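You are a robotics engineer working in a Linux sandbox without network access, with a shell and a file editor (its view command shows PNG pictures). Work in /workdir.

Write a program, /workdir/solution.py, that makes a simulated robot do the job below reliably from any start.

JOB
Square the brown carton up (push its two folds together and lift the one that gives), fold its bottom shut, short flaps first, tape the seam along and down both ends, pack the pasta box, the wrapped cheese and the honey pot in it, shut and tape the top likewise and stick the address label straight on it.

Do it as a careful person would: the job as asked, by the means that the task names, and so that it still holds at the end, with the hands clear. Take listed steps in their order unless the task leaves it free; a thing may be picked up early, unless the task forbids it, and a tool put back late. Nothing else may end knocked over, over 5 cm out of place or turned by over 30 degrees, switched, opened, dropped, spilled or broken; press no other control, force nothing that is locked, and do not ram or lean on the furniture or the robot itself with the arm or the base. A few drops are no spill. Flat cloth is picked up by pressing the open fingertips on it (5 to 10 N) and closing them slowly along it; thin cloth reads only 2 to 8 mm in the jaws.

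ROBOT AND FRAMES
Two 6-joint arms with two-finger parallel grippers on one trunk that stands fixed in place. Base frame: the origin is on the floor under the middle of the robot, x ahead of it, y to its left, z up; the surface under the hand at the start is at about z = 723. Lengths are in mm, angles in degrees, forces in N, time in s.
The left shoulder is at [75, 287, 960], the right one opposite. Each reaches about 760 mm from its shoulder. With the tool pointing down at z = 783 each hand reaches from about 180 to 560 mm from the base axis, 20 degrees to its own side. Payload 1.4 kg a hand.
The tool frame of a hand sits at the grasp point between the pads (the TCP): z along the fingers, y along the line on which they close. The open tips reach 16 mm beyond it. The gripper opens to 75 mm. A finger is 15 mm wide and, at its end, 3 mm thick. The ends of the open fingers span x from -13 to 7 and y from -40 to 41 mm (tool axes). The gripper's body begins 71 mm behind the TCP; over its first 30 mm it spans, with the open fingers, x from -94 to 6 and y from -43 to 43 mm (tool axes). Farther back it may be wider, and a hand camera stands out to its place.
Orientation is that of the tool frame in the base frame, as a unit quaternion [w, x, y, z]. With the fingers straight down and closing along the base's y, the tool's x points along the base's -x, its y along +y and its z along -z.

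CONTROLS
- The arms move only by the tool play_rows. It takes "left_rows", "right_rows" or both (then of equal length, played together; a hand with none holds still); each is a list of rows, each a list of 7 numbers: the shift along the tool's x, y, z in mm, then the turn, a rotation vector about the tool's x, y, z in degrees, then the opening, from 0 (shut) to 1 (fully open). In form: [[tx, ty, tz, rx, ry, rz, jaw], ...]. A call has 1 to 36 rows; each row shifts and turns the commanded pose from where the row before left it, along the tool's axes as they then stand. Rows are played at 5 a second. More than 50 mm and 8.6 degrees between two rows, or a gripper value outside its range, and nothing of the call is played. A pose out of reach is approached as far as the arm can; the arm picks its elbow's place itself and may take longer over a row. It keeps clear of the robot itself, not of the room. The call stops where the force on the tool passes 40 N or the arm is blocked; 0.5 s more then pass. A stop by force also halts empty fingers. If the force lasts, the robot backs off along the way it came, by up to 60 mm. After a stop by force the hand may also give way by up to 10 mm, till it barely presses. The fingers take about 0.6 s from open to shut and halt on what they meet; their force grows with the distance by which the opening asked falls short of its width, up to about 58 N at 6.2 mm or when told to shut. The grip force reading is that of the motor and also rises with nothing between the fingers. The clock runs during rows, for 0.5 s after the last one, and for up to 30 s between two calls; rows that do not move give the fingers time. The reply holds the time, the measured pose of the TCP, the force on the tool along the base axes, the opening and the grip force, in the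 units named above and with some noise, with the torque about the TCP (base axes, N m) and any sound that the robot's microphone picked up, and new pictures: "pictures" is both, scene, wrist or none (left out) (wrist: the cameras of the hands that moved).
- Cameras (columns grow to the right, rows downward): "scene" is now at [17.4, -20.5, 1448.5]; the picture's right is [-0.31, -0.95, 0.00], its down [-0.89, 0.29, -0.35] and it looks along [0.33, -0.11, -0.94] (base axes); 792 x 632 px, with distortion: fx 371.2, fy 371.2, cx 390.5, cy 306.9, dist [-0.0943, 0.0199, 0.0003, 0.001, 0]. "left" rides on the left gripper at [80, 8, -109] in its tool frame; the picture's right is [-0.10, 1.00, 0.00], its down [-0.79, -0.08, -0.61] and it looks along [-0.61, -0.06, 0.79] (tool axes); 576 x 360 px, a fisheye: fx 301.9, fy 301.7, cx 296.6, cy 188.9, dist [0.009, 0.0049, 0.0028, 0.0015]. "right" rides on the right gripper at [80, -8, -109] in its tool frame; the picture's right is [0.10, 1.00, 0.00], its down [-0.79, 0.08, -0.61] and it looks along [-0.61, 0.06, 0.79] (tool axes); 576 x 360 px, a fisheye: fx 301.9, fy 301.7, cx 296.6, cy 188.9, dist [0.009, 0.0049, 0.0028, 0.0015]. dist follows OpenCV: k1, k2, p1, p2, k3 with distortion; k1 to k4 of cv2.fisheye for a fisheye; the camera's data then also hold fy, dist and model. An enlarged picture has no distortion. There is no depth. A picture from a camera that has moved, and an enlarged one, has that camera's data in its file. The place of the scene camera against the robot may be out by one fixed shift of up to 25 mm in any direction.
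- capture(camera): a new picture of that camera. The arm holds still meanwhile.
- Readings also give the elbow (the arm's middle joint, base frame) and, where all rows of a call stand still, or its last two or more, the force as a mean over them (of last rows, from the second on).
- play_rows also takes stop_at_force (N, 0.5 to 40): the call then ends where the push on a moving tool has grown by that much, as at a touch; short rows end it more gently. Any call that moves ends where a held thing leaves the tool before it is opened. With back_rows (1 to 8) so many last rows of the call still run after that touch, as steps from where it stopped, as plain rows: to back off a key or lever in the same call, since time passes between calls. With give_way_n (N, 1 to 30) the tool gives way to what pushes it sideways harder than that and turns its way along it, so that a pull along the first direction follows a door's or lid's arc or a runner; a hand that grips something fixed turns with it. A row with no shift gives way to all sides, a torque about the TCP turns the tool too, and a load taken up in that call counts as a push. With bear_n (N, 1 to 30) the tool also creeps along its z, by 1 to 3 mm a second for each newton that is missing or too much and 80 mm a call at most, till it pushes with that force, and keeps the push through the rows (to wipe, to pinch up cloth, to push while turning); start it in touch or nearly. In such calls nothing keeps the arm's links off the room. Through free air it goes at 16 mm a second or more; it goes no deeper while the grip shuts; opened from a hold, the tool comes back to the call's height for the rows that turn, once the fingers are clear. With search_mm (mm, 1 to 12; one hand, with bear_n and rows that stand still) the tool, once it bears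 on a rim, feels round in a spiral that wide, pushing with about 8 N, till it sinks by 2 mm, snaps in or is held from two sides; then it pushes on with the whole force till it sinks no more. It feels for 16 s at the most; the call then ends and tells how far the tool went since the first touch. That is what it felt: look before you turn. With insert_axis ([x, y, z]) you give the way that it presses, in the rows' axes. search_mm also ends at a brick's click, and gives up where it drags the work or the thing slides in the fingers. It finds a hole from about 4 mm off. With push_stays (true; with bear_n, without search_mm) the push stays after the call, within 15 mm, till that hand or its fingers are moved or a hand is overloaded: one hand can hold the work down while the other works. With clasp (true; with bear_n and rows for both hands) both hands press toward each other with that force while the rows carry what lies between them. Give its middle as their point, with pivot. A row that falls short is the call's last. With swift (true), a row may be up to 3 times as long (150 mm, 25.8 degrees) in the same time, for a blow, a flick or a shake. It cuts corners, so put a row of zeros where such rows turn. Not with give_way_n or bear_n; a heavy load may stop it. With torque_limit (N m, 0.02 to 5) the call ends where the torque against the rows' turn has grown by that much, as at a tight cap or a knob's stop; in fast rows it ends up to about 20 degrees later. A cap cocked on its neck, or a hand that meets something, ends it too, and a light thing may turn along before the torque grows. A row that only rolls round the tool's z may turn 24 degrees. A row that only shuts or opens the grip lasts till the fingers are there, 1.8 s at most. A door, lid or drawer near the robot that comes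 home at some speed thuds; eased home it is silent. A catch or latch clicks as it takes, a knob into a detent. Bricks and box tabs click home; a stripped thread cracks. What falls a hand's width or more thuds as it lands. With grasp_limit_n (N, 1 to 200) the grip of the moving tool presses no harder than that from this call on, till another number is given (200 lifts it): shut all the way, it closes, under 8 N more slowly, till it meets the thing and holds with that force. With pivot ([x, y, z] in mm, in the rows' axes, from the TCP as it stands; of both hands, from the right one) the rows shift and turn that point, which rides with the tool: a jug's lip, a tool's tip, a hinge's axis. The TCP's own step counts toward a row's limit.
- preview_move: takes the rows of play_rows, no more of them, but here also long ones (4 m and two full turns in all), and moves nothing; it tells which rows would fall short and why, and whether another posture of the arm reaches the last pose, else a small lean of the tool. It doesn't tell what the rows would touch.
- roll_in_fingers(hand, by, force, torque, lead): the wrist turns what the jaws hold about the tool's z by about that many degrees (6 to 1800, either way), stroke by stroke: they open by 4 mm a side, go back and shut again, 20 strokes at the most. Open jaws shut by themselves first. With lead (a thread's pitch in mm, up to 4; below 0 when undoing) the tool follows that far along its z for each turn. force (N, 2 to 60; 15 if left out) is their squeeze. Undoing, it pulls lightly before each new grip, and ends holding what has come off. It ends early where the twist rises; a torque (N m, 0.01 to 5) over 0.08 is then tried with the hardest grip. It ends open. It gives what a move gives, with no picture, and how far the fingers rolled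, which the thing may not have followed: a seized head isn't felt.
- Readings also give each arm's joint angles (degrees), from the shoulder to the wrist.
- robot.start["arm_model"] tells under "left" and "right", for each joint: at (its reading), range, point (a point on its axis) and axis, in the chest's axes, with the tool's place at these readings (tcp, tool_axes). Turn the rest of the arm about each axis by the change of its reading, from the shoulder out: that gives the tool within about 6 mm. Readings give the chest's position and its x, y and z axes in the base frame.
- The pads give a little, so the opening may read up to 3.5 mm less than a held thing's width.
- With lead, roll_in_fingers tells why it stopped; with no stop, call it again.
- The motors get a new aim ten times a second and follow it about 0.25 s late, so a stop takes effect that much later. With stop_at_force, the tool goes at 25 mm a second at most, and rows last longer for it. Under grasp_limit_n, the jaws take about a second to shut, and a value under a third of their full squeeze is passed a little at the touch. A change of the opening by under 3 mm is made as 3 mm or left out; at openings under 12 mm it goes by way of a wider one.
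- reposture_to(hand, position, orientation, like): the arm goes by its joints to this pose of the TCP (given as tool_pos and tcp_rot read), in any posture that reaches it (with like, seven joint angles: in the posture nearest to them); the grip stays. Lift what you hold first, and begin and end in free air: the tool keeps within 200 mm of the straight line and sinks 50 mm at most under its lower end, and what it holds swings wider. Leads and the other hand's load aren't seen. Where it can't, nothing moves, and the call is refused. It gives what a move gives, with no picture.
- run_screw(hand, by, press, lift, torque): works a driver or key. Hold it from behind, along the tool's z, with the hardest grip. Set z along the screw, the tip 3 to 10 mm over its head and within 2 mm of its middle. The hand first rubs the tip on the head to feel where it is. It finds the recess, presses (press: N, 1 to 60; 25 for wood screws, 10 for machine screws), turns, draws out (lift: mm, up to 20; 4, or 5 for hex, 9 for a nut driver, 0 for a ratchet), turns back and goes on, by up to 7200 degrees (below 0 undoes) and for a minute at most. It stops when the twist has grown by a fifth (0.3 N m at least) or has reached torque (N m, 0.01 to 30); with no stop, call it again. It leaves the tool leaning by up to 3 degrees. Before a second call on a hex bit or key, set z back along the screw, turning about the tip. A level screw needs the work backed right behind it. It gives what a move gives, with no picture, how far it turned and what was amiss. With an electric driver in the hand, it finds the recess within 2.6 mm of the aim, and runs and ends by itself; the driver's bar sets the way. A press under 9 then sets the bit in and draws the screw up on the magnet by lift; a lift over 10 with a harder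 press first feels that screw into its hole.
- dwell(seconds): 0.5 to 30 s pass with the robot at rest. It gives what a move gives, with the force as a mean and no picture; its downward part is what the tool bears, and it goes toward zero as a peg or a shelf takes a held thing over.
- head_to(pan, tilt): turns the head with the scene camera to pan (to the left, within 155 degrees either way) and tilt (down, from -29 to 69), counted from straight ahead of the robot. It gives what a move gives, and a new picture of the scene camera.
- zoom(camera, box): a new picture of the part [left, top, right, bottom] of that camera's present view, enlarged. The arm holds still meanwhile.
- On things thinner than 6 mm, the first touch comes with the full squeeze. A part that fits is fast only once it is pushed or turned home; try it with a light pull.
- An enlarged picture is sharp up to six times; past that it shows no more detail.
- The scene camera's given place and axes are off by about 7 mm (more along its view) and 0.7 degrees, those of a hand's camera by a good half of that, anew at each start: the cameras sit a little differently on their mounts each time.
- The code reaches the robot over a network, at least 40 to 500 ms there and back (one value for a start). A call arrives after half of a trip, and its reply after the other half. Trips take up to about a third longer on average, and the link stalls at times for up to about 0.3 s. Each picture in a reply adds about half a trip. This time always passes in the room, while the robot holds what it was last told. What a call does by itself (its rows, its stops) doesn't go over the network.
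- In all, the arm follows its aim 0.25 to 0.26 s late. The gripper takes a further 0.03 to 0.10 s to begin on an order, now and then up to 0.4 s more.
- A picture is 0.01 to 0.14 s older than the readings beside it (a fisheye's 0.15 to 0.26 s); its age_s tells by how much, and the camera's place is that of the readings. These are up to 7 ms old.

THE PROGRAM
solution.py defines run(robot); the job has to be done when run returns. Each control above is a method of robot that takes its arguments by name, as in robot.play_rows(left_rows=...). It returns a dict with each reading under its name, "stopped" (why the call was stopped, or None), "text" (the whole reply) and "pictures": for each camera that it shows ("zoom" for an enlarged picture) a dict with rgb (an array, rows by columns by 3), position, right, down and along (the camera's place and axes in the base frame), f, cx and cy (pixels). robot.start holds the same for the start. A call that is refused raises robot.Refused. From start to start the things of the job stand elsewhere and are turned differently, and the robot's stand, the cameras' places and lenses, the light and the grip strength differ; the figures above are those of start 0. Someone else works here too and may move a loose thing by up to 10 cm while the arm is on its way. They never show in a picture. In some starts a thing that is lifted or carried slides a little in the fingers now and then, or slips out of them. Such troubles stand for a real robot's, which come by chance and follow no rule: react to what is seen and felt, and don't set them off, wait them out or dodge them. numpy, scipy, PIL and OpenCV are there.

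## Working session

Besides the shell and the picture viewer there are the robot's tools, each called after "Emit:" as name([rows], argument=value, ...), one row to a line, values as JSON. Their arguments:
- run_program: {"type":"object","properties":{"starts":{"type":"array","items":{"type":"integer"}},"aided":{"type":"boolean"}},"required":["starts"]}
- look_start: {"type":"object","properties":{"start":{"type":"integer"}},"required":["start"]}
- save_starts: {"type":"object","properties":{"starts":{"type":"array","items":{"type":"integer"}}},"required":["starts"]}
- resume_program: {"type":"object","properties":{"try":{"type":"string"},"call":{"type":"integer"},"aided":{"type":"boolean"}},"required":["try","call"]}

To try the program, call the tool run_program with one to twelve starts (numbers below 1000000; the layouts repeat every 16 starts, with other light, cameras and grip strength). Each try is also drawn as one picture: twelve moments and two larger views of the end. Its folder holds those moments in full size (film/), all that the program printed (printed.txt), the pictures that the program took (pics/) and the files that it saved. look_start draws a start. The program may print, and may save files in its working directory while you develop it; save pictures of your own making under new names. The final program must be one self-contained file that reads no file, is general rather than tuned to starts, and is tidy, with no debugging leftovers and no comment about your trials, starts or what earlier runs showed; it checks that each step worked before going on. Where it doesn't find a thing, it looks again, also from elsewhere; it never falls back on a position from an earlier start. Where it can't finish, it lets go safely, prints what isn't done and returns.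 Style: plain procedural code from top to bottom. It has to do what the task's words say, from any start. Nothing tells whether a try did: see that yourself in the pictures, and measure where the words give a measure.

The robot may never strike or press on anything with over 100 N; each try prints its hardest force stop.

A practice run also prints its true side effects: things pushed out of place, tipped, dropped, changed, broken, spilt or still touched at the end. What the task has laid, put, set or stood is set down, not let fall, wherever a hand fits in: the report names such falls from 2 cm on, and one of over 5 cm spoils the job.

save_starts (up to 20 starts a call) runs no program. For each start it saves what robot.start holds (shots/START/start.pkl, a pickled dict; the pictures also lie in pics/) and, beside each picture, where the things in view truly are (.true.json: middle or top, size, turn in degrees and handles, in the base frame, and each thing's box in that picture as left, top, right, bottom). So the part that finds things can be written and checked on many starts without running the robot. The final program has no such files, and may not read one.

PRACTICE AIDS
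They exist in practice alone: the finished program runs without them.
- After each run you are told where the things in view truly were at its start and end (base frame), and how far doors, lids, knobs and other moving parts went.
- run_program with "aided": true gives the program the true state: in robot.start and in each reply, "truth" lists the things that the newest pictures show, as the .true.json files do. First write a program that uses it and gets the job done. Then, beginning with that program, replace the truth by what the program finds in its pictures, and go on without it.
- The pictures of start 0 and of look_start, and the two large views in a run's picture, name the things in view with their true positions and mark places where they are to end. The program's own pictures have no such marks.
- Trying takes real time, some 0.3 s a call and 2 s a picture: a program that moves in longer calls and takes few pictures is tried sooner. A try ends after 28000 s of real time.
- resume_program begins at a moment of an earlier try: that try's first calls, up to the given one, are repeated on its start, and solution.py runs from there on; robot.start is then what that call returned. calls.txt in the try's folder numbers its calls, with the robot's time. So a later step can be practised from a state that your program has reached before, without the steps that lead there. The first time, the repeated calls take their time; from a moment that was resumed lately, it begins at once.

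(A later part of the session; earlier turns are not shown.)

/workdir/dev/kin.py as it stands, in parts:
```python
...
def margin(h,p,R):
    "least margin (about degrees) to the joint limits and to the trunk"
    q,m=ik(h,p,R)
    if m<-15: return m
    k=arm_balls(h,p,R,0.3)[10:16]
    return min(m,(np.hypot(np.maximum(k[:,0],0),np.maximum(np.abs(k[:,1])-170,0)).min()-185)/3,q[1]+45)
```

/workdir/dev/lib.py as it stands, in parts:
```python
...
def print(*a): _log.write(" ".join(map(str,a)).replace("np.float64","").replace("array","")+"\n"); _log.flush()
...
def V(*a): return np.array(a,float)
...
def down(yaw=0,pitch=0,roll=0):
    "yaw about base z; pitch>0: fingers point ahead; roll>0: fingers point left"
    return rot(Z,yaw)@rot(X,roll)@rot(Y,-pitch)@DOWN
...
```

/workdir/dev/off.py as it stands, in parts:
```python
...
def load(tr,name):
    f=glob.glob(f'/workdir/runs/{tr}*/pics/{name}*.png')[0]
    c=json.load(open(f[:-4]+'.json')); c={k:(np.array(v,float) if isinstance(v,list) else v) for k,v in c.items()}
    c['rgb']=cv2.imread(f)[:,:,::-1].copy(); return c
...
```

```bash
cd /workdir/dev; for f in fold cl gunlib su t19 t10 t27 t28 t29 t32 t33 t35 t37 t40 t42; do echo "#### $f"; cat $f.py; done
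```

```text
#### fold
def orient(h,pitch,roll,spin=0,yaw=0): return down(yaw,pitch,-SIDE[h]*roll)@rot(Z,-SIDE[h]*spin)
def hinges(end):
    "hinge middles near, far, left, right of the flaps that are up"
    snap('scene'); P=[T(f'{k} {end} flap','pivot') for k in('left','right','front','back')]
    s=sorted(P[:2],key=lambda p:p[0]); l=sorted(P[2:],key=lambda p:-p[1]); return s[0],s[1],l[0],l[1]
def arc(P,i,t,r): t=np.radians(t); return P+(Z*np.cos(t)+i*np.sin(t))*r+(Z*np.sin(t)-i*np.cos(t))*2
def short_flap(end,far,h='right',top=106):
    n,f,l,r=hinges(end); P=f if far else n; i=unit((n-f) if far else (f-n)); yaw=np.degrees(np.arctan2((f-n)[1],(f-n)[0]))
    W=[]
    for t,rad in ((-15,125),(-18,72),(0,68),(15,63),(30,59),(45,57),(60,56),(75,56),(90,56),(top,56)):
        R=orient(h,np.interp(t,[0,100],[45,27] if far else [12,8]),15 if far else 10,0,yaw); W.append((tipto(arc(P,i,t,rad),R),R,0))
    play({h:W[:2]})
    for k in (4,6,9):
        play({h:W[k-2:k+1] if k<9 else W[7:]},mm=8); snap('scene'); print('  ',k,'tip',tip(h)-P,'F',force(h),'moved',(hinges(end)[1 if far else 0]-P)); flaps()
    settle({h:W[-1][0]}); look('s%d'%far); flaps()
    R=orient(h,40 if far else 22,15,0,yaw); play({h:[(W[-1][0]+Z*50,),(tipto(P+i*70+Z*115,R),R,0)]}); snap('scene'); flaps()
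def both_short(end,tops,hold=25):
    snap('scene'); P=sorted([T(f'{k} {end} flap','pivot') for k in('left','right')],key=lambda p:-p[1]); v=unit(P[0]-P[1]); yaw=np.degrees(np.arctan2(-v[0],v[1])); print(P,yaw)
    H={'left':(P[0],-v),'right':(P[1],v)}
    def A(h,t,rad=None):
        R=orient(h,12,np.interp(t,[10,80,115,155],[5,30,30,15]),-90,yaw); P=arc(*H[h],t,rad or np.interp(t,[-20,25,60,120,150],[62,56,60,58,54])); n=unit(arc(*H[h],t+1,60)-arc(*H[h],t,60))
        return (*lean(h,tipto(P,R),R,n*np.interp(t,[-10,40],[0,4]),P),0)
    play({h:[(lambda w:(w[0]+Z*50+Y*SIDE[h]*40,orient(h,15,25,-70,yaw),0))(A(h,-35,70)),A(h,-35,70)] for h in SIDE}); t0=-26
    for top in tops:
        r=play({h:[A(h,t) for t in range(t0,top+1,2)] for h in SIDE},mm=12); t0=top
        look(f'b{top:03}'); print(top,'F',force('left'),force('right'),T(f'front {end} flap','pivot'),tip('left')-P[0],tip('right')-P[1]); flaps()
        if r['stopped'] or abs(lw()-90)>25: raise Abort('flap')
    call('dwell',seconds=hold); snap('scene'); flaps()
    play({h:[A(h,t) for t in range(top,40,-15)]+[(A(h,45)[0]+Z*80,)] for h in SIDE},mm=15); look('c'); print('  free'); flaps()
def both_long(end,tops,hold=20,dx=0):
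    n,f,l,r=hinges(end); a=unit(f-n); yaw=np.degrees(np.arctan2(a[1],a[0])); v=np.cross(Z,a); mid=(l+r)/2+a*dx
    H={'left':(l-a*((l-mid)@a),-v),'right':(r-a*((r-mid)@a),v)}
    def A(h,t):
        R=orient(h,10,np.interp(t,[10,75],[35,45]),-20,yaw); return (tipto(arc(*H[h],t,np.interp(t,[-20,20,60],[66,64,62])),R),R,0)
    play({h:[(lambda w:(w[0]+Z*50+Y*SIDE[h]*40,orient(h,15,35,-20,yaw),0))(A(h,-35)),A(h,-35)] for h in SIDE}); t0=-26
    for top in tops:
        r=play({h:[A(h,t) for t in range(t0,top+1,2)] for h in SIDE},mm=12); t0=top
        look(f'l{top:03}'); print(top,'F',force('left'),force('right'),T(f'front {end} flap','pivot'),tip('left')-H['left'][0],tip('right')-H['right'][0]); flaps()
        if r['stopped'] or abs(lw()-90)>25: raise Abort('flap')
    settle({h:A(h,top)[0] for h in SIDE}); call('dwell',seconds=hold); snap('scene'); flaps()
    play({h:[A(h,t) for t in range(top,40,-15)]+[(A(h,45)[0]+Z*40+Y*SIDE[h]*100,)] for h in SIDE},mm=15); look('m'); print('  free'); flaps()
#### cl
def look(n,P=V(440,0,830),half=300): keep(n,zoom_at('scene',snap('scene'),P,half))
def fork(h,c,yaw,d,F=0,out=0,half=84):
    s=SIDE[h]; W=rot(Z,yaw); R=W@rot(Y,d-90)@orient(h,0,30); P=c+W@Y*s*(half+out)
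    return (*lean(h,tipto(P,R,37.5*s),R,-s*F*(W@Y),P),1)
def both(*argsets,**k): return play({h:[fork(h,*a) for a in argsets] for h in SIDE},**k)
def walls_mid():
    snap('scene')
    P=[T(f'{k} {e} flap','pivot') for k in('front','back') for e in('bottom','top')]; v=unit(P[0]-P[2]); v*=np.sign(v[1])
    return np.mean(P,0),round(np.degrees(np.arctan2(-v[0],v[1])),1),round(np.degrees(np.arcsin(v[2])),1),unit(P[1]-P[0])*10
def stand_path(c,yaw0,end,yaw1,off=0,psi=65,dip=15,depth=28,shear=0,H=82,far=131,near=131):
    "c: middle of the lying carton's walls; yaw0: heading of its axis; end: middle of where it is to stand"
    def pose(t,yaw,mid,g,up=0,deep=depth,loose=0):
        A=rot(Z,yaw)@rot(Y,t); o=V(mid[0],mid[1],723+far*np.sin(np.radians(t))+(H+2)*np.cos(np.radians(t))+up)
        R=A@rot(Y,loose)@frame(rot(Z,psi)@X,-Z)
        return (o+A@V(-near+deep,off+shear*(1-t/90),H)-R@V(3,0,16),R,g/75)
    a=rot(Z,yaw0)@X; m=c+a*(far-far*np.cos(np.radians(dip))+(H+2)*np.sin(np.radians(dip)))
    p,R,j=pose(0,yaw0,c,50,0,depth,dip)
    W=[(p-R[:,2]*(depth+14)/np.cos(np.radians(psi))/np.cos(np.radians(dip))*1.0,R,j),(p,R,j),pose(dip/2,yaw0,(c+m)/2,20,0,depth,dip/2),pose(dip*0.7,yaw0,c+(m-c)*0.7,0,0,depth,dip*0.3)]
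    W2=[pose(t,yaw0+(yaw1-yaw0)*(t-dip)/(90-dip),m+(end-m)*min(1,(t-dip)/50),0,30) for t in np.linspace(dip,90,7)]
    return W,W2,pose(90,yaw1,end,0,0)
#### gunlib
ROLLER=V(234.5,-34,0)
def take_gun(al=40,at=35):
    H=T('red tape gun','handles')[0]; G=rot(Z,TRUTH['red tape gun']['yaw'])
    Rg=rot(Y,-al)@DOWN; g=V(at,0,-3); p=H+G@g; R=G@Rg
    play({'right':[(p+Z*120,R,0.7),(p+Z*40,R,0.7)]}); go('right',p,mm=12); settle({'right':p})
    go('right',jaw=0); play({'right':[(),()]}); show('grip','right')
    S['gun']=(G.T@(pos('right')-H)-ROLLER,G.T@ori('right')); S['gunhome']=(pos('right'),ori('right'))
    go('right',p+Z*220,mm=15); show('up','right'); print(TRUTH['red tape gun'])
def gunpose(P,yaw,psi):
    t=rot(Z,yaw)@X; c,s=np.cos(np.radians(psi)),np.sin(np.radians(psi)); xg=-(c*Z+s*t); yg=-(c*t-s*Z); G=np.column_stack([xg,yg,np.cross(xg,yg)])
    return (np.array(P,float)+G@S['gun'][0],G@S['gun'][1],0)
def roller():
    G=ori('right')@S['gun'][1].T
    return pos('right')-G@S['gun'][0]
def true_gun(h='right'):
    snap('scene'); e=TRUTH['red tape gun']; H=np.array(e['handles'][0],float); d=unit(np.array(e['centre'])-H); G=ori(h)@S['gun'][1].T
    a=G@unit(V(93.4,17.5,0)); G=Rot.from_rotvec(np.cross(a,d)).as_matrix()@G
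    return H+G@ROLLER,G
def others():
    for k,e in TRUTH.items():
        if not any(w in k for w in('flap','wall','pasta','cheese','honey','label','inside','tape gun')): print('   NEW',e)
#### su
def stand_path(c,yaw0,end,yaw1,off=0,psi=65,dip=15,depth=28,shear=0):
    "c: middle of the lying tube; yaw0: heading of its axis; end: middle of where it is to stand"
    def pose(t,yaw,mid,g,up=0,deep=depth,loose=0):
        A=rot(Z,yaw)@rot(Y,t); o=V(mid[0],mid[1],723+131*np.sin(np.radians(t))+84*np.cos(np.radians(t))+up)
        R=A@rot(Y,loose)@frame(rot(Z,psi)@X,-Z)
        return (o+A@V(-131+deep,off+shear*(1-t/90),82)-R@V(3,0,16),R,g/75)
    a=rot(Z,yaw0)@X; m=c+a*(131-156*np.cos(np.radians(dip+32.7)))
    p,R,j=pose(0,yaw0,c,50,0,depth,dip)
    W=[(p-R[:,2]*(depth+14)/np.cos(np.radians(psi))/np.cos(np.radians(dip))*1.0,R,j),(p,R,j),pose(dip/2,yaw0,(c+m)/2,20,0,depth,dip/2),pose(dip*0.7,yaw0,c+(m-c)*0.7,0,0,depth,dip*0.3)]
    W2=[pose(t,yaw0+(yaw1-yaw0)*(t-dip)/(90-dip),m+(end-m)*min(1,(t-dip)/50),0,30) for t in np.linspace(dip,90,7)]
    return W,W2,pose(90,yaw1,end,0,0)
#### t19
def main():
    call('head_to',pan=0,tilt=60)
    C,u=tflat(); v=np.cross(Z,u); C[2]=723; yaw=np.degrees(np.arctan2(u[1],u[0]))
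    RL,RR=down(yaw,0,-25),down(yaw,0,15)
    def L(a,z): return (tipto(C+v*a+Z*z-u*10,RL),RL,0)
    def Rr(a,z): return (tipto(C+v*a+Z*z-u*10,RR,-37.5),RR,1)
    rt=lambda:tip('right',-37.5)-C
    hi=lambda w:(w[0]+Z*90,rot(v,-20)@w[1],w[2])
    play({'left':[hi(L(132,25)),L(132,25),L(132,12)],'right':[hi(Rr(-292,25)),Rr(-292,25),Rr(-292,12)]})
    touch('left',-Z,30); touch('right',-Z,30); zl,zr=tip('left')[2]-723,rt()[2]; al=(tip('left')-C)@v
    print('touch %.1f %.1f'%(zl,zr))
    def st(k): print(k,'l %.1f %.1f r %.1f %.1f'%((tip('left')-C)@v,tip('left')[2]-723-zl,rt()@v,rt()[2]-zr),'tilt',tilt_of('left',v),tilt_of('right',v),'F %.0f %.0f'%(force('left')@v,force('right')@v),'ang',lw(),((tflat()[0]-C)@np.column_stack([u,v,Z])),T('back wall')[2])
    def push(F,a,z,**k):
        p,R,j=Rr(a,z); pl=L(al,zl)[0]
        return play({'right':[(*lean('right',p,R,v*F,C+v*a+Z*z),j)],'left':[(*lean('left',pl,RL,-v*F*0.8-Z*(5+F*0.3),C+v*al),0)]},**k)
    a=-272
    for hgt in (5,7,8.5,10,11.5):
        push(0,a-(7 if hgt>5 else 20),zr+hgt+2,mm=8); settle({'right':Rr(a-7,zr+hgt)[0]},3,Z); dz=CMD['right'][0][2]-pos('right')[2]
        push(7,a+(0 if hgt>5 else 8),zr+hgt+dz*0.5,mm=5); st(f'h{hgt}'); a=rt()@v
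        r=push(29,a+5,zr+hgt+dz,mm=8); st('  F')
        if abs(force('right')@v)<12 and lw()<4: raise Abort('lost')
        if r['stopped']: continue
        push(29,a+5,zr+hgt+dz+22,mm=5); st('  up')
        if lw()>4: break
        push(10,a,zr+hgt+dz,mm=8)
#### t10
def run(rb):
    begin(rb,STATE)
    def geo():
        global C,u,v,yaw
        C=T('front bottom flap','pivot'); u=unit(np.cross(T('front bottom flap','axis'),Z)); C=C+u*51; v=np.cross(Z,u); C[2]=723; yaw=np.degrees(np.arctan2(u[1],u[0]))
    geo(); print(C,u)
    G=32
    def F(th,inn,steep=None):
        R=down(yaw,0,32); t=np.radians(th); f=C-v*(120+160*np.cos(t))+Z*(4+160*np.sin(t)); d=unit(C+v*120+Z*4-f)
        if steep: d=v*np.cos(np.radians(steep))-Z*np.sin(np.radians(steep))
        # lower tip lies on the right wall (or the corner on its face), upper tip on the back wall
        dz=G*np.sin(np.radians(32)); lo=f+Z*(4-dz)+v*(dz/np.tan(np.radians(max(th,58))))-v*4
        return (tipto(lo+d*inn,R,-G/2),R,G/75)
    def L(a,z,rl): R=down(yaw,0,-rl); return (tipto(C+v*a+Z*z,R),R,0)
    go('left',*L(122,-3,50))
    th0=lw(); p,R,j=F(th0,-20); play({'right':[(p+Z*15,R,j),(p,R,j),F(th0,8)]},mm=15)
    for th in (45,60,75,90,100):
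        go('right',*F(th,20),mm=10); print(th,'tips',tip('left'),tip('right'),'F',force('left'),force('right'),'ang',lw(),T('front bottom flap','pivot'))
    keep('a0',zoom_at('scene',snap('scene'),C,300))
    go('right',*F(100,15,60),mm=10); print(lw(),force('right'))
    play({'left':[L(150,8,50),L(260,100,45)]},mm=15); print(lw(),force('right'),T('front bottom flap','pivot'))
    mark('a100')
    for th in (110,120,130,135,140):
        go('right',*F(th,12,60),mm=10); print(th,'tips',tip('right'),'F',force('right'),'ang',lw(),T('front bottom flap','pivot'))
    keep('a1',zoom_at('scene',snap('scene'),C,300))
    for th in (120,110,100,90,80):
        go('right',*F(th,-5,60),mm=10); print(th,'back',tip('right'),'F',force('right'),'ang',lw(),T('front bottom flap','pivot'))
    go('right',CMD['right'][0]+Z*40); go('right',CMD['right'][0]-v*100); print(lw()); call('dwell',seconds=20); print(lw())
    keep('a2',zoom_at('scene',snap('scene'),C,300))
    mark('end')
#### t27
def main():
    call('head_to',pan=0,tilt=58); h='right'
    C=T('front bottom flap','pivot'); u=unit(np.cross(T('front bottom flap','axis'),Z)); C=C+u*51; v=np.cross(Z,u); C[2]=723; yaw=np.degrees(np.arctan2(u[1],u[0]))
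    G=32
    def F(th,inn,steep=None):
        R=down(yaw,0,32); t=np.radians(th); f=C-v*(120+160*np.cos(t))+Z*(4+160*np.sin(t)); d=v*np.cos(np.radians(steep))-Z*np.sin(np.radians(steep))
        dz=G*np.sin(np.radians(32)); lo=f+Z*(4-dz)+v*(dz/np.tan(np.radians(max(th,58))))-v*4
        return (tipto(lo+d*inn,R,-G/2),R,G/75)
    play({h:[F(th,12,60) for th in (100,110,120,130,135)]},mm=10); call('dwell',seconds=14)
    play({h:[F(th,-5,60) for th in (130,120,110,100,90,80,70)]},mm=10); snap('scene'); flaps()
    go(h,CMD[h][0]+Z*60)
    R=down(0,20,0); N=lambda x,z:(tipto(V(x,35,z),R),R,1)
    play({h:[(V(300,-100,1000),R,1),N(290,930),N(290,862)]}); play({h:[N(368,862)]},mm=10); play({h:[N(350,862),N(340,930)]}); snap('scene'); flaps()
    b=T('back wall'); ax=T('back bottom flap','axis'); yaw=np.degrees(np.arctan2(ax[0],-ax[1])); sh=-160*np.cos(np.radians(lw())); c=b-rot(Z,yaw)@V(0,sh/2,80); print(c,yaw)
    W,W2,F=stand_path(c,yaw,V(430,0,0),0,psi=60,dip=25,shear=sh/2)
    p,R,j=W[0]; play({h:[(p+V(-10,0,40),R,j),W[0]]}); play({h:W[1:2]},mm=12)
    play({h:W[2:]},mm=6,deg=3,grasp_limit_n=30); play({h:W2},mm=15,deg=4); play({h:[F]},mm=5)
    go(h,jaw=0.4); p,R=CMD[h]; play({h:[(p-R[:,2]*30+Z*35,R),(p-R[:,2]*120+V(-40,0,30),R)]})
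    go(h,V(400,-230,1020),orient(h,20,30),0); snap('scene'); flaps()
    mark('up')
    both_short('bottom',(0,14,30,60,90,110,130))
    mark('short')
#### t28
def main():
    h='right'; both_short('bottom',(60,110,140,156))
    play({'left':[(V(400,250,1030),orient('left',20,30,-40),0)],'right':[(V(430,-200,1040),orient(h,10,45,-60),0)]}); snap('scene')
    b,f=T('back bottom flap','pivot'),T('front bottom flap','pivot'); c=(b+f)/2; yaw=np.degrees(np.arctan2((b-f)[1],(b-f)[0]))
    def P(c,yaw,up,g,back=0):
        A=rot(Z,yaw)@rot(Y,90); R=A@frame(rot(Z,60)@X,-Z); return (c+rot(Z,yaw)@V(82,0,52+up)-R@V(3,0,16+back),R,g/75)
    play({h:[P(c,yaw,10,40,80),P(c,yaw,0,40)]},mm=15); go(h,jaw=0,grasp_limit_n=30)
    e=V(440,0,c[2])
    play({h:[P(c,yaw,20,0)]+[P(c+(e-c)*k/6,yaw+(-90-yaw)*k/6,20,0) for k in range(1,7)]},mm=15,deg=4); play({h:[P(e,-90,0,0)]},mm=5)
    play({h:[P(e,-90,0,35),P(e,-90,20,35,90)]},mm=15); go(h,V(400,-230,1020),orient(h,20,30,-40),0)
    snap('scene'); flaps(); print(hinges('bottom'))
    mark('x')
    both_long('bottom',(14,40,70,90))
    mark('long')
#### t29
def main():
    h='right'; n,f,l,r=hinges('bottom'); c=(l+r)/2; a=unit(f-n); yaw=np.degrees(np.arctan2(a[1],a[0])); c=(n+f)/2; c[2]=l[2]+2; print(c,yaw)
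    go(h,V(380,-300,980),down(0,30,0),0.7); take_gun(40,40)
    R=down(yaw,30,0); L=lambda z:(tipto(c-a*95+Z*z,R),R,1)
    play({'left':[L(110),L(60)]}); play({'left':[L(-8)]},mm=6); show('hold','left'); look('h'); flaps()
    S['lax']=1; play({h:[gunpose(c+a*150+Z*40-Y*200,yaw+175,50),gunpose(c+a*150+Z*40-Y*80,yaw+180,35),gunpose(c+a*150+Z*20,yaw+180,26)]},deg=4)
    P,G=true_gun(); print('roller',P,roller(),c+a*150+Z*20); S['off']=c+a*150+Z*20-P; S['c']=c; S['a']=a; S['yaw']=yaw
    look('g'); mark('above')
    def W(s,z,psi): return gunpose(c+a*s+Z*z+S['off'],yaw+180,psi)
    def st(tag):
        P,G=true_gun(); print(tag,'s,y,z',V((P-c)@a,(P-c)@np.cross(Z,a),P[2]-c[2]),'F',force(h),'carton',T('front bottom flap','pivot')); flaps(); others(); look(tag,P,170)
    S['lax']=1
    play({h:[W(150,-45,14)]},mm=10); st('w0')
    play({h:[W(115,-45,12)]},mm=4); st('w1')
    play({h:[W(115,-10,16)]},mm=4); st('w2')
    play({h:[W(120,0,20),W(105,4,24),W(90,-4,28)]},mm=4); st('w3')
    play({h:[W(50,-6,32)]},mm=4); st('w4')
    mark('top')
#### t32
def main():
    h='right'; c,a,yaw=S['c'],S['a'],S['yaw']; S['lax']=1; v=np.cross(Z,a)
    R=rot(a,8)@down(yaw,30,0); L=lambda z,j:(tipto(c-a*95+Z*z,R),R,j)
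    play({'left':[L(-8,1)]},mm=6,deg=2); snap('scene'); flaps()
    if min(TRUTH[k+' bottom flap']['now'] for k in('front','back'))<86: return
    def W(s,z,psi): return gunpose(c+a*s+Z*z+S['off'],yaw+180,psi)
    def st(tag,pic=0):
        P,G=true_gun(); y=(P-c)@v; print(tag,'s,y,z',V((P-c)@a,y,P[2]-c[2]),'psi',round(np.degrees(np.arctan2(G[:,0]@a,-G[2,0]))),'F',force(h),'carton',T('front bottom flap','pivot')); flaps()
        if pic: look(tag,P+a*30,170)
        return y
    play({h:[W(140,-35,18)]},mm=10); st('w0')
    play({h:[W(120,-35,14)]},mm=4); st('w1')
    play({h:[W(120,-10,16)]},mm=4); st('w2')
    play({h:[W(118,6,20),W(105,8,24)]},mm=4); st('w3',1)
    play({h:[W(80,0,28)]},mm=4); S['off']=S['off']-v*st('w4',1)*0.7
    play({h:[W(50,-8,32)]},mm=4); S['off']=S['off']-v*st('w5',1)*0.7
    go('left',CMD['left'][0]+V(-20,0,50)); go('left',V(330,220,1000),down(0,25,-20))
    play({h:[W(10,-12,42)]},mm=4); S['off']=S['off']-v*st('w6',1)*0.7
    play({h:[W(-20,-12,50)]},mm=4); st('w7',1)
    mark('mid')
#### t33
def main():
    h='right'; c,a,yaw=S['c'],S['a'],S['yaw']; S['lax']=1; v=np.cross(Z,a)
    def W(s,z,psi): return gunpose(c+a*s+Z*z+S['off'],yaw+180,psi)
    def st(tag,pic=0):
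        P,G=true_gun(); cc=(T('front bottom flap','pivot')+T('back bottom flap','pivot'))/2; aa=T('front bottom flap','axis'); aa=aa*np.sign(aa[0]); y=(P-cc)@np.cross(Z,aa)
        print(tag,'s,y,z',V((P-cc)@aa,y,P[2]-c[2]),'psi',round(np.degrees(np.arctan2(G[:,0]@a,-G[2,0]))),'F',force(h),'carton',cc,aa[1]); flaps()
        if pic: look(tag,P+a*30,170)
        return cc
    R=down(yaw,20,-50); L=lambda s,z=-22:(tipto(c+a*s+Z*z-v*4,R),R,0)
    play({'left':[(V(300,150,930),R,0),L(-140,10),L(-135)]},mm=12)
    play({'left':[L(-40)],h:[W(15,-8,50)]},mm=5); st('a',1)
    play({'left':[L(50)],h:[W(50,-8,50)]},mm=5); cc=st('b',1)
    play({'left':[L(35),(V(400,170,950),R,0)]}); R=down(yaw,35,-45); d=(cc-c)@a; S['off']=S['off']+v*((cc-c)@v)
    L=lambda z:(tipto(cc+v*50-a*20+Z*z,R),R,0)
    play({'left':[L(50),L(-6)]},mm=10); c=c+a*d; S['c']=c; st('c',1)
    mark('end')
    for k,w in enumerate((W(-140,-8,50),W(-150,0,52),W(-146,-14,54),W(-132,-28,54),W(-126,-45,54),W(-126,-62,54),W(-126,-62,42),W(-126,-62,32),W(-170,-50,36))):
        play({h:[w]},mm=4,deg=3); st('d%d'%k,k in(3,8))
    p,R,j=W(-170,40,50); play({h:[(p,R,j),(p-Y*200,R,j)]}); go('left',V(400,220,1000)); look('e',c,200); flaps()
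#### t35
def main():
    h='right'; c,a,yaw=S['c'],S['a'],S['yaw']; S['lax']=1; v=np.cross(Z,a)
    def W(s,z,psi): return gunpose(c+a*s+Z*z+S['off'],yaw+180+np.interp(psi,[52,70],[0,4]),psi)
    def st(tag,pic=0):
        P,G=true_gun(); cc=(T('front bottom flap','pivot')+T('back bottom flap','pivot'))/2; aa=T('front bottom flap','axis'); aa=aa*np.sign(aa[0]); y=(P-cc)@np.cross(Z,aa); e=V((P-cc)@aa,y,P[2]-c[2])
        print(tag,e,'psi',round(np.degrees(np.arctan2(G[:,0]@a,-G[2,0]))),'F',force(h),'carton',cc,aa[1])
        if pic: look(tag,P+a*30,170)
        return e
    play({h:[W(-140,-4,52)]},mm=4); st('last')
    R=down(yaw,35,-25)@rot(Z,0); R=frame(R[:,2],np.cross(Z,R[:,2])); L=lambda z:(tipto(c+v*8+a*10+Z*z,R),R,0.8)
    play({'left':[(CMD['left'][0]+Z*50,),L(40),L(-16)]},mm=8); show('hold','left'); flaps()
    for psi in (70,84):
        play({h:[W(-150,10,psi)]},mm=5,deg=3); e=st('free')
        for i in range(2):
            d=V(-146,0,-28)-e; S['off']=S['off']+a*d[0]+v*d[1]+Z*d[2]; play({h:[W(-150,10,psi)]},mm=5); e=st('free')
        for s,z in ((-135,10),(-120,12),(-100,16),(-100,-10),(-100,34),(-100,16)):
            play({h:[W(s,z,psi)]},mm=4); e=st('press'); S['off']=S['off']-v*e[1]*0.6
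        look('p%d'%psi,c-a*100,170); play({h:[W(-150,10,psi)]},mm=5)
    mark('wall')
#### t37
def main():
    h='right'; S['lax']=1
    for k in SIDE: CMD[k]=(pos(k),ori(k))
    p,R=CMD[h]; go(h,p+V(-20,-10,30),mm=8); go(h,p+V(0,-230,70)); go('left',CMD['left'][0]+V(-20,20,60)); go('left',V(400,220,1000),orient('left',25,30,40))
    p,R=S['gunhome']; play({h:[(p+Z*200,R,0),(p+Z*40,R,0)]}); print(touch(h,-Z,50,6)); show('gun',h); print(p)
    go(h,jaw=0.7); go(h,CMD[h][0]+Z*150); snap('scene'); print(TRUTH['red tape gun']); S['lax']=0
    c,yaw,_,_=walls_mid(); print(c,yaw); mark('back')
    g=c-rot(Z,yaw)@X*70; e=V(400,0,c[2])
    both((g+V(-40,0,110),yaw,40,0,70),(g,yaw,30,0,35)); both((g,yaw,30,0,0),(g,yaw,30,7,0),mm=6,deg=3); both((e,0,40,7,0),mm=10); both((e,0,40,0,0),(e,0,40,0,35),mm=8)
    c,yaw,_,_=walls_mid(); print(c,yaw)
    tumble(c,yaw,V(460,0,0),0)
    c,yaw,_,_=walls_mid(); tumble(c,yaw,V(435,0,0),1)
    play({k:[(V(380,260*SIDE[k],1000),orient(k,20,30,20),1)] for k in SIDE}); look('e'); mark('up')
#### t40
def park(*hs): play({h:[(V(330,520*SIDE[h],1010),down(35*SIDE[h],10,0),JAW[h])] for h in hs or SIDE},mm=45,deg=8)
def main():
    S['lax']=1; D={}
    call('head_to',pan=0,tilt=58); park(); c=snap('scene'); D['truth']=dict(TRUTH)
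    for P,half in ((V(430,0,723),330),(V(480,370,750),300),(V(430,-400,740),280),(V(750,-150,740),350)): zoom_at('scene',c,P,half)
    for h in SIDE:
        s=SIDE[h]
        for k,(P,R,j) in enumerate(((V(340,0,880),down(0,5,0),1),(V(420,40*s,880),orient(h,10,40,-20),0),(V(500,0,880),down(0,45,0),0),(V(420,0,770),down(0,15,0),0))):
            go(h,tipto(P,R),R,j,mm=45,deg=8)
            if k==3: touch(h,-Z,60,6)
            snap(h); zoom_at('scene',c,tip(h),130); D[h,k]=(pos(h),ori(h),CMD[h],NCALL[0],last[h+'_joint angles'])
        go(h,CMD[h][0]+Z*200,mm=45); park(h)
    pickle.dump(D,open('D.pkl','wb'))
#### t42
def main():
    c,yaw,_,_=walls_mid(); a=rot(Z,yaw)@X; g=c-a*95
    both((g-a*70+Z*60,yaw,45,0,40),(g-a*45,yaw,25,0,22),(g,yaw,25,0,22)); both((g,yaw,25,0,8)); settle({h:fork(h,g,yaw,25,0,8)[0] for h in SIDE})
    both((g,yaw,25,14),mm=6,deg=3); print('sq',walls_mid()); show('sq')
    e=V(520,0,943)
    for k,d in ((0.35,33),(0.7,42),(1,50)):
        both((g+(e+Z*52-g)*k,yaw*(1-k),d,14),mm=10,deg=3); print(k,walls_mid())
    look('t0')
    both((e+Z*52,0,75,14),mm=10,deg=3); print('air',walls_mid()); both((e,0,75,14),mm=6); print('down',walls_mid()); show('dn'); look('t1')
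    both((e,0,75,0,0),(e,0,75,0,20),mm=6,deg=3); both((e+V(-15,0,55),0,70,0,25),(e+V(-100,0,70),0,65,0,130)); go('left',V(350,300,1000))
    c,yaw,_,_=walls_mid(); print('free',c,yaw); flaps(); mark('side')
    h='right'; W,W2,F=stand_path(c,yaw,V(420,0,0),0,off=25,psi=58,dip=10,H=122,far=53,near=127)
    p,R,j=W[0]; play({h:[(V(380,-200,1030),orient(h,30,45,-50),j),(p+V(-10,0,30),R,j),W[0]]}); play({h:W[1:2]},mm=12); print(walls_mid()); look('t2')
    play({h:W[2:]},mm=6,deg=3,grasp_limit_n=30); print('pinch',gap(h),walls_mid())
    play({h:W2[:4]},mm=15,deg=4); print(walls_mid()); flaps(); play({h:W2[4:]},mm=15,deg=4); print(walls_mid()); flaps(); look('t3'); play({h:[F]},mm=5); print(walls_mid()); flaps()
    go(h,jaw=0.4); p,R=CMD[h]; play({h:[(p-R[:,2]*30+Z*35,R),(p-R[:,2]*120+V(-40,0,30),R)]})
    go(h,V(400,-230,1020),orient(h,20,30),1); print(walls_mid()); flaps(); look('t4'); mark('up')
```

```bash
cd /workdir; cat dev/off.py; ls runs | tail -30; ls runs/067*; python3 -c "
import json
d=json.load(open('shots/10/pics/000_scene.true.json'))
for e in (d if isinstance(d,list) else d.get('things',d)): print(e)
" | head -c 7000
```

```text
"offline helpers"
import os,glob,json,sys
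os.chdir('/workdir/dev')
exec(open('kin.py').read()); exec(''.join(l for l in open('lib.py') if not l.startswith(('_log=','def print'))))
def load(tr,name):
    f=glob.glob(f'/workdir/runs/{tr}*/pics/{name}*.png')[0]
    c=json.load(open(f[:-4]+'.json')); c={k:(np.array(v,float) if isinstance(v,list) else v) for k,v in c.items()}
    c['rgb']=cv2.imread(f)[:,:,::-1].copy(); return c
def ortho(c,o,ax,ay,w,h,res,grid=20,g=0.7):
    "o: middle; ax: picture right; ay: picture down"
    u,v=np.meshgrid((np.arange(int(w/res))+.5)*res-w/2,(np.arange(int(h/res))+.5)*res-h/2)
    P=np.array(o,float)+u[...,None]*ax+v[...,None]*ay; m=project(c,P).astype(np.float32)
    im=cv2.remap(c['rgb'],m[...,0],m[...,1],cv2.INTER_CUBIC); im=(255*(im/255.)**g).astype(np.uint8)
    if grid:
        ov=im.copy()
        for a in np.arange(-(w//2//grid)*grid,w/2,grid):
            x=int((a+w/2)/res); cv2.line(ov,(x,0),(x,9999),(0,255,255),1); cv2.putText(im,f'{a:.0f}',(x+1,10),0,0.35,(255,255,0)); cv2.putText(ov,f'{a:.0f}',(x+1,10),0,0.35,(255,255,0))
        for a in np.arange(-(h//2//grid)*grid,h/2,grid):
            y=int((a+h/2)/res); cv2.line(ov,(0,y),(9999,y),(0,255,255),1); cv2.putText(im,f'{a:.0f}',(1,y-1),0,0.35,(255,255,0)); cv2.putText(ov,f'{a:.0f}',(1,y-1),0,0.35,(255,255,0))
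        im=cv2.addWeighted(im,0.7,ov,0.3,0)
    return im
def out(ims,axis=0): cv2.imwrite('/workdir/pics/m.png',np.concatenate(ims,axis)[:,:,::-1])
def orient(h,pitch,roll,spin): return down(0,pitch,-SIDE[h]*roll)@rot(Z,-SIDE[h]*spin)
def search(h,ways,jaw=0,fy=0,P=range(-20,75,5),Rl=range(-10,65,5),Sp=range(-120,121,15),top=6,skip=12,wm=1.5,cap=25):
    "ways: list of (tip place, boxes)"
    res=[]
    for pi in P:
        for ro in Rl:
            for sp in Sp:
                R=orient(h,pi,ro,sp); m=min(margin(h,tipto(t,R,fy),R) for t,b in ways)
                if m<2: continue
                c=(999,)
                for t,b in ways[::-1]:
                    c=min(c,clearance(h,tipto(t,R,fy),R,jaw,b,skip),key=lambda e:e[0])
                    if c[0]<0: break
                res.append((min(m*wm,c[0],cap)+0.01*(m+c[0]),pi,ro,sp,round(m),c))
    res.sort(key=lambda e:-e[0])
    for r in res[:top]: print('   pitch %d roll %d spin %d margin %d'%r[1:5],r[5])
052_start10
053_start10
054_start10
055_start10
056_start10
057_start10
058_start10
059_start10
060_start10
061_start10
062_start10
063_start10
064_start0
064_start1
064_start2
064_start3
064_start4
064_start5
064_start6
064_start7
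065_start10
065_start11
065_start12
065_start13
065_start14
065_start15
065_start8
065_start9
066_start10
067_start10
calls.txt
film
film.png
log.txt
mark_side.pkl
mark_up.pkl
pics
printed.txt
rec.pkl
solution.py
t0.png
t1.png
t2.png
t3.png
t4.png
{'name': 'pasta box', 'centre': [517.0, 396.0, 750.0], 'size': [110.0, 52.0, 60.0], 'yaw': 133.0, 'tilt': 0, 'foot_top_z': [720.0, 780.0], 'box': [136, 241, 207, 299]}
{'name': 'brown carton inside', 'top': [407.0, 114.0, 806.0], 'size': [228.0, 148.0], 'yaw': -91.0}
{'name': 'wrapped cheese', 'centre': [321.0, 364.0, 740.0], 'size': [100.0, 50.0, 40.0], 'yaw': 144.0, 'tilt': 0, 'foot_top_z': [720.0, 760.0], 'box': [134, 334, 199, 397]}
{'name': 'honey pot', 'centre': [398.0, -456.0, 751.0], 'size': [52.0, 52.0, 63.0], 'yaw': 46.0, 'tilt': 0, 'foot_top_z': [720.0, 783.0]}
{'name': 'address label', 'centre': [665.0, 279.0, 795.0], 'size': [76.0, 114.0, 0.0], 'yaw': -112.0, 'tilt': 0, 'foot_top_z': [794.0, 796.0], 'box': [205, 179, 264, 227]}
{'name': 'brown carton back bottom flap', 'centre': [356.0, -45.0, 734.0], 'handles': [[323.0, -83.0, 734.0]], 'moves': 'turns', 'axis': [-0.02, -1.0, 0.0], 'pivot': [397.0, -46.0, 734.0], 'now': 0.0, 'shut_open': [90.0, 0.0], 'box': [327, 327, 457, 369]}
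{'name': 'brown carton front bottom flap', 'centre': [360.0, 115.0, 725.0], 'handles': [[329.0, 154.0, 725.0]], 'moves': 'turns', 'axis': [0.02, 1.0, 0.0], 'pivot': [401.0, 114.0, 725.0], 'now': 0.0, 'shut_open': [90.0, 0.0], 'box': [240, 329, 369, 370]}
{'name': 'brown carton back wall', 'centre': [448.0, -47.0, 734.0], 'moves': 'turns', 'axis': [-1.0, 0.02, 0.0], 'pivot': [445.0, -167.0, 732.0], 'now': 178.0, 'shut_open': [90.0, 0.0], 'box': [328, 283, 456, 329]}
{'name': 'brown carton left bottom flap', 'centre': [365.0, 155.0, 731.0], 'handles': [[332.0, 130.0, 732.0]], 'moves': 'turns', 'axis': [-0.02, -1.0, 0.03], 'pivot': [406.0, 154.0, 731.0], 'now': 0.0, 'shut_open': [90.0, 0.0], 'box': [240, 325, 327, 365]}
{'name': 'brown carton left wall', 'centre': [452.0, 153.0, 731.0], 'moves': 'turns', 'axis': [-1.0, 0.02, 0.0], 'pivot': [450.0, 73.0, 732.0], 'now': 2.0, 'shut_open': [90.0, 0.0], 'box': [245, 283, 329, 326]}
{'name': 'brown carton back top flap', 'centre': [539.0, -50.0, 734.0], 'handles': [[571.0, -50.0, 734.0]], 'moves': 'turns', 'axis': [0.02, 1.0, 0.0], 'pivot': [498.0, -49.0, 734.0], 'now': 0.0, 'shut_open': [90.0, 0.0], 'box': [406, 251, 450, 283]}
{'name': 'brown carton front top flap', 'centre': [543.0, 110.0, 725.0], 'handles': [[575.0, 109.0, 725.0]], 'moves': 'turns', 'axis': [-0.02, -1.0, 0.0], 'pivot': [502.0, 111.0, 725.0], 'now': 0.0, 'shut_open': [90.0, 0.0]}
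{'name': 'brown carton left top flap', 'centre': [540.0, 150.0, 731.0], 'handles': [[572.0, 150.0, 731.0]], 'moves': 'turns', 'axis': [0.02, 1.0, -0.03], 'pivot': [499.0, 151.0, 731.0], 'now': 0.0, 'shut_open': [90.0, 0.0], 'box': [255, 251, 320, 284]}
{'name': 'red tape gun', 'centre': [443.0, -330.0, 749.0], 'size': [307.0, 125.0, 58.0], 'yaw': 4.0, 'tilt': 0, 'foot_top_z': [720.0, 778.0], 'handles': [[351.0, -354.0, 749.0]], 'box': [498, 259, 564, 378]}
```

View /workdir/runs/067_start10/film.png

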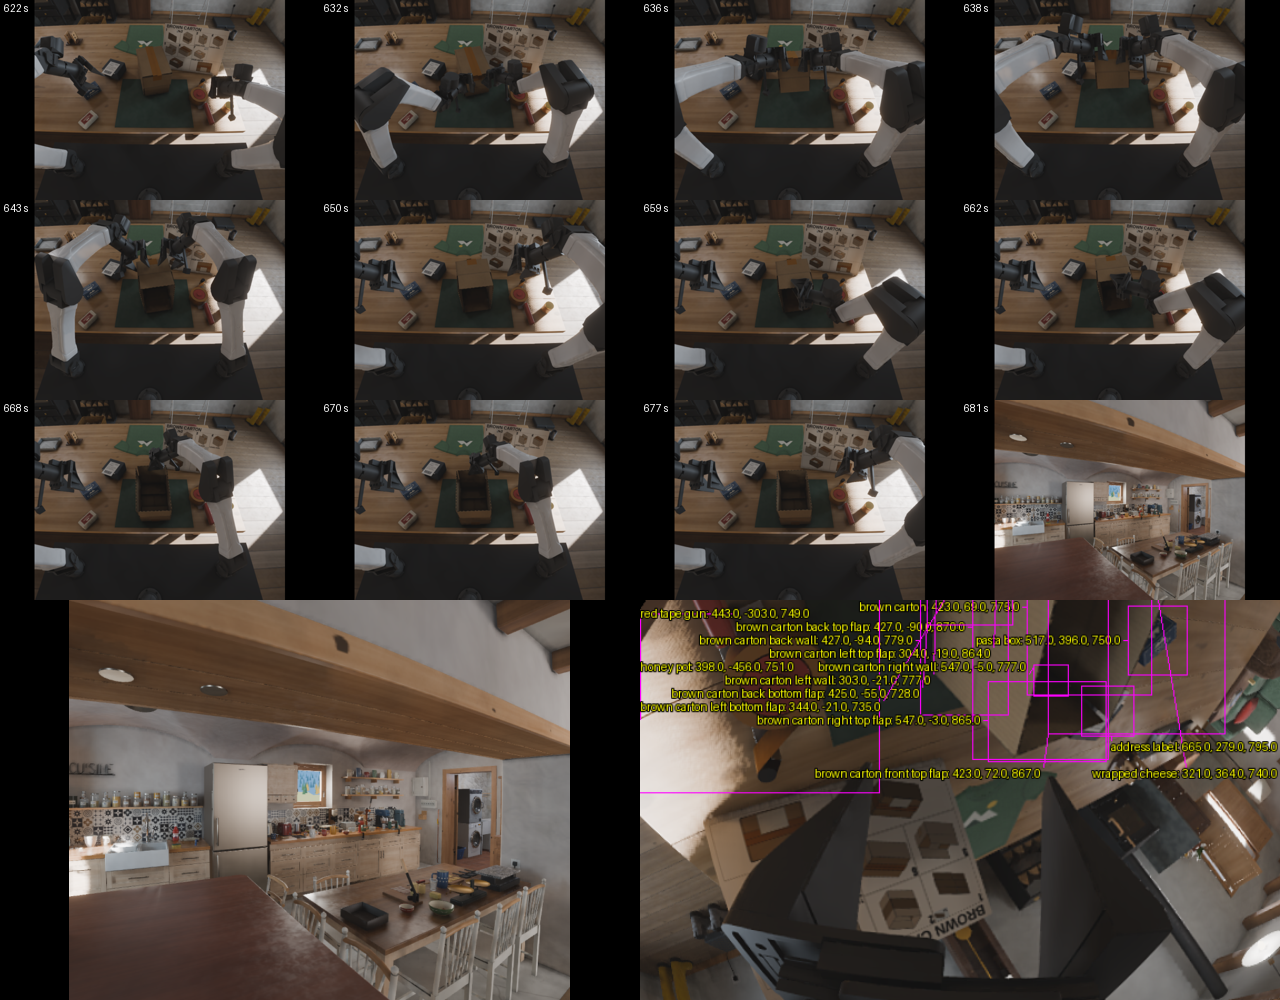

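```bash
cd /workdir; cat runs/067_start10/log.txt | head -c 3000; cat runs/067_start10/printed.txt | head -c 2500
```

```text
  !! arms -11 at row 9 of 10 call 337
sq (([625.5,   0.5, 854.5]), (14.1), (0.0), ([ -0.1,   0. , -10. ]))
sq #338 l p [476.9  21.2 866. ] d [ -9.8  37.8 -33. ] dR [9.2 5.1 5.9] F [ 3.   7.8 -2.7] gap 75.1
sq #338 r p [511.4 -78.9 866.2] d [ 21.1 -25.3  -9.9] dR [-4.8 -2.3 -7.6] F [  2.6 -13.4   1.8] gap 73.9
  !! arms -11 at row 2 of 7 call 339
0.35 (([625.5,   0. , 878. ]), (9.1), (0.0), ([-2.7, -0.4, -9.6]))
  !! arms -11 at row 5 of 6 call 341
0.7 (([610. ,  -0.5, 897. ]), (5.3), (-0.7), ([-5.2, -0.6, -8.5]))
  !! arms -14 at row 4 of 5 call 343
1 (([596.8,  -2.8, 925.5]), (1.4), (-3.1), ([-6.8, -0.6, -7.4]))
  !! arms -14 at row 0 of 9 call 347
air (([524.5,  17.5, 893.8]), (2.9), (12.3), ([-10. ,  -0.5,   0.2]))
  !! arms -14 at row 8 of 9 call 349
down (([511.5, -16. , 848. ]), (9.5), (-0.7), ([-9.9, -1.7,  0.2]))
dn #350 l p [497.8  49.7 975.6] d [ -8.5  28.3 -20.8] dR [8.8 3.8 1.9] F [9.4 8.2 9.1] gap 75.1
dn #350 r p [503.4 -59.3 985.5] d [ -2.9 -37.9 -10.9] dR [-9.6  1.2 -3.3] F [  0.5 -18.   11.9] gap 73.9
  !! arms -13 at row 1 of 12 call 353
free [513.5 -10.5 846.5] 8.8
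   wall 92.3 | B lrfb 98 97 89 90 | T 1 -0 -1 3
MARK side 357
(([513.5, -10.5, 846.5]), (8.8), (0.3), ([-9.9, -1.5,  0. ]))
pinch 2.9 (([526.8,  -7.8, 851.5]), (9.5), (-0.7), ([-9.8, -1.6,  1.1]))
(([445.2, -12. , 867.8]), (5.3), (-2.4), ([-6.8, -0.3,  7.4]))
   wall 92.3 | B lrfb 98 97 89 90 | T 1 -3 -1 3
(([435.5, -12.5, 795.8]), (1.7), (-1.7), ([-1.4,  0.3,  9.9]))
   wall 92.3 | B lrfb 97 97 89 90 | T 1 -6 -1 3
(([424. , -12.2, 780.2]), (1.4), (-1.7), ([-0.2,  0.3, 10. ]))
   wall 92.3 | B lrfb 97 97 89 90 | T 1 -1 -1 3
(([425. , -12.8, 777. ]), (1.4), (-1.0), ([ 0. ,  0.2, 10. ]))
   wall 92.3 | B lrfb 97 97 89 90 | T 1 -1 -1 3
MARK up 379
```

```bash
cd /workdir/dev; cat > s17.py <<'E'
exec(open('/workdir/dev/off.py').read())
for st in range(16):
    f=glob.glob(f'/workdir/runs/06[45]_start{st}/D.pkl')[0]; TR=pickle.load(open(f,'rb'))['truth']
    out=[]
    for n in ('pasta box','wrapped cheese'):
        e=TR[n]; c=V(*e['centre']); p=V(c[0],c[1],e['foot_top_z'][1]-8); res=[]
        for pit in (0,10,20,30):
            b=max((min(margin('left',p+Z*z,down(y,pit,0)) for z in(0,60)),y) for y in (e['yaw'],e['yaw']-180)); res.append(round(b[0]))
        out.append(f"{n[:5]} {c[:2].astype(int)} y{e['yaw']:.0f} {res}")
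    e=TR['honey pot']; c=V(*e['centre']); p=V(c[0],c[1],770); b=max((min(margin('right',p+Z*z,down(y,38,0)) for z in(0,80)),y) for y in range(-90,60,10))
    g=TR['red tape gun']; l=TR['address label']
    print(st,*out,'honey',c[:2].astype(int),round(b[0]),b[1],'gun',V(*g['handles'][0])[:2].astype(int),g['yaw'],'label',V(*l['centre'])[:2].astype(int),l['yaw'],sep=' | ')
E
python3 s17.py
```

```text
0 | pasta [340 210] y-87 [44, 42, 42, 41] | wrapp [230 200] y-147 [23, 12, 3, -5] | honey | [ 317 -559] | 50 | 10 | gun | [ 265 -437] | 0.0 | label | [480 200] | -90.0
1 | pasta [466 378] y-25 [28, 42, 54, 61] | wrapp [313 285] y-74 [40, 36, 33, 31] | honey | [ 277 -519] | 41 | 20 | gun | [ 312 -392] | 0.0 | label | [634 184] | -87.0
2 | pasta [483 317] y14 [25, 42, 58, 59] | wrapp [380 429] y-72 [39, 34, 29, 24] | honey | [ 539 -402] | 70 | 0 | gun | [ 425 -309] | -1.0 | label | [729 291] | -79.0
3 | pasta [571 416] y106 [0, -1, -1, -2] | wrapp [368 443] y52 [43, 55, 48, 39] | honey | [ 415 -389] | 50 | -70 | gun | [ 430 -262] | -4.0 | label | [760 306] | -84.0
4 | pasta [370 260] y-82 [44, 46, 41, 36] | wrapp [320 405] y-13 [49, 43, 34, 26] | honey | [ 408 -543] | 59 | 10 | gun | [ 309 -426] | 9.0 | label | [562 274] | -70.0
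5 | pasta [386 386] y-60 [42, 45, 41, 37] | wrapp [281 316] y-72 [31, 28, 26, 26] | honey | [ 280 -481] | 37 | 30 | gun | [ 317 -354] | -4.0 | label | [569 312] | -81.0
6 | pasta [402 379] y109 [41, 36, 32, 26] | wrapp [277 313] y-92 [29, 27, 27, 21] | honey | [ 313 -483] | 42 | 30 | gun | [ 325 -342] | -1.0 | label | [539 347] | -113.0
7 | pasta [403 271] y16 [38, 51, 50, 40] | wrapp [271 322] y-164 [36, 26, 16, 7] | honey | [ 339 -452] | 41 | -90 | gun | [ 315 -337] | 0.0 | label | [564 333] | -112.0
8 | pasta [392 477] y-6 [34, 47, 59, 50] | wrapp [414 325] y-175 [40, 54, 51, 40] | honey | [ 376 -453] | 47 | -90 | gun | [ 415 -287] | 0.0 | label | [630 350] | -90.0
9 | pasta [534 461] y21 [-10, 10, 31, 52] | wrapp [392 469] y20 [38, 52, 56, 45] | honey | [ 387 -392] | 46 | -80 | gun | [ 435 -248] | 1.0 | label | [647 389] | -94.0
10 | pasta [517 396] y133 [16, 27, 37, 47] | wrapp [321 364] y144 [47, 40, 33, 27] | honey | [ 398 -456] | 52 | -80 | gun | [ 351 -354] | 4.0 | label | [665 279] | -112.0
11 | pasta [380 426] y135 [40, 46, 50, 47] | wrapp [404 553] y29 [28, 45, 61, 60] | honey | [ 355 -373] | 41 | -80 | gun | [ 308 -251] | 3.0 | label | [521 421] | -115.0
12 | pasta [507 426] y89 [22, 28, 32, 36] | wrapp [390 324] y-136 [44, 55, 47, 39] | honey | [ 480 -476] | 64 | 10 | gun | [ 395 -339] | 0.0 | label | [664 313] | -95.0
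13 | pasta [471 286] y88 [34, 30, 26, 21] | wrapp [341 289] y23 [49, 43, 33, 24] | honey | [ 375 -431] | 48 | 40 | gun | [ 365 -337] | 0.0 | label | [580 300] | -90.0
14 | pasta [424 338] y160 [35, 48, 56, 46] | wrapp [283 407] y38 [45, 35, 24, 15] | honey | [ 325 -448] | 38 | 40 | gun | [ 315 -337] | 0.0 | label | [530 300] | -90.0
15 | pasta [294 333] y56 [40, 33, 26, 20] | wrapp [317 467] y-90 [48, 49, 44, 39] | honey | [ 435 -445] | 56 | -70 | gun | [ 335 -311] | -1.0 | label | [511 359] | -82.0
```

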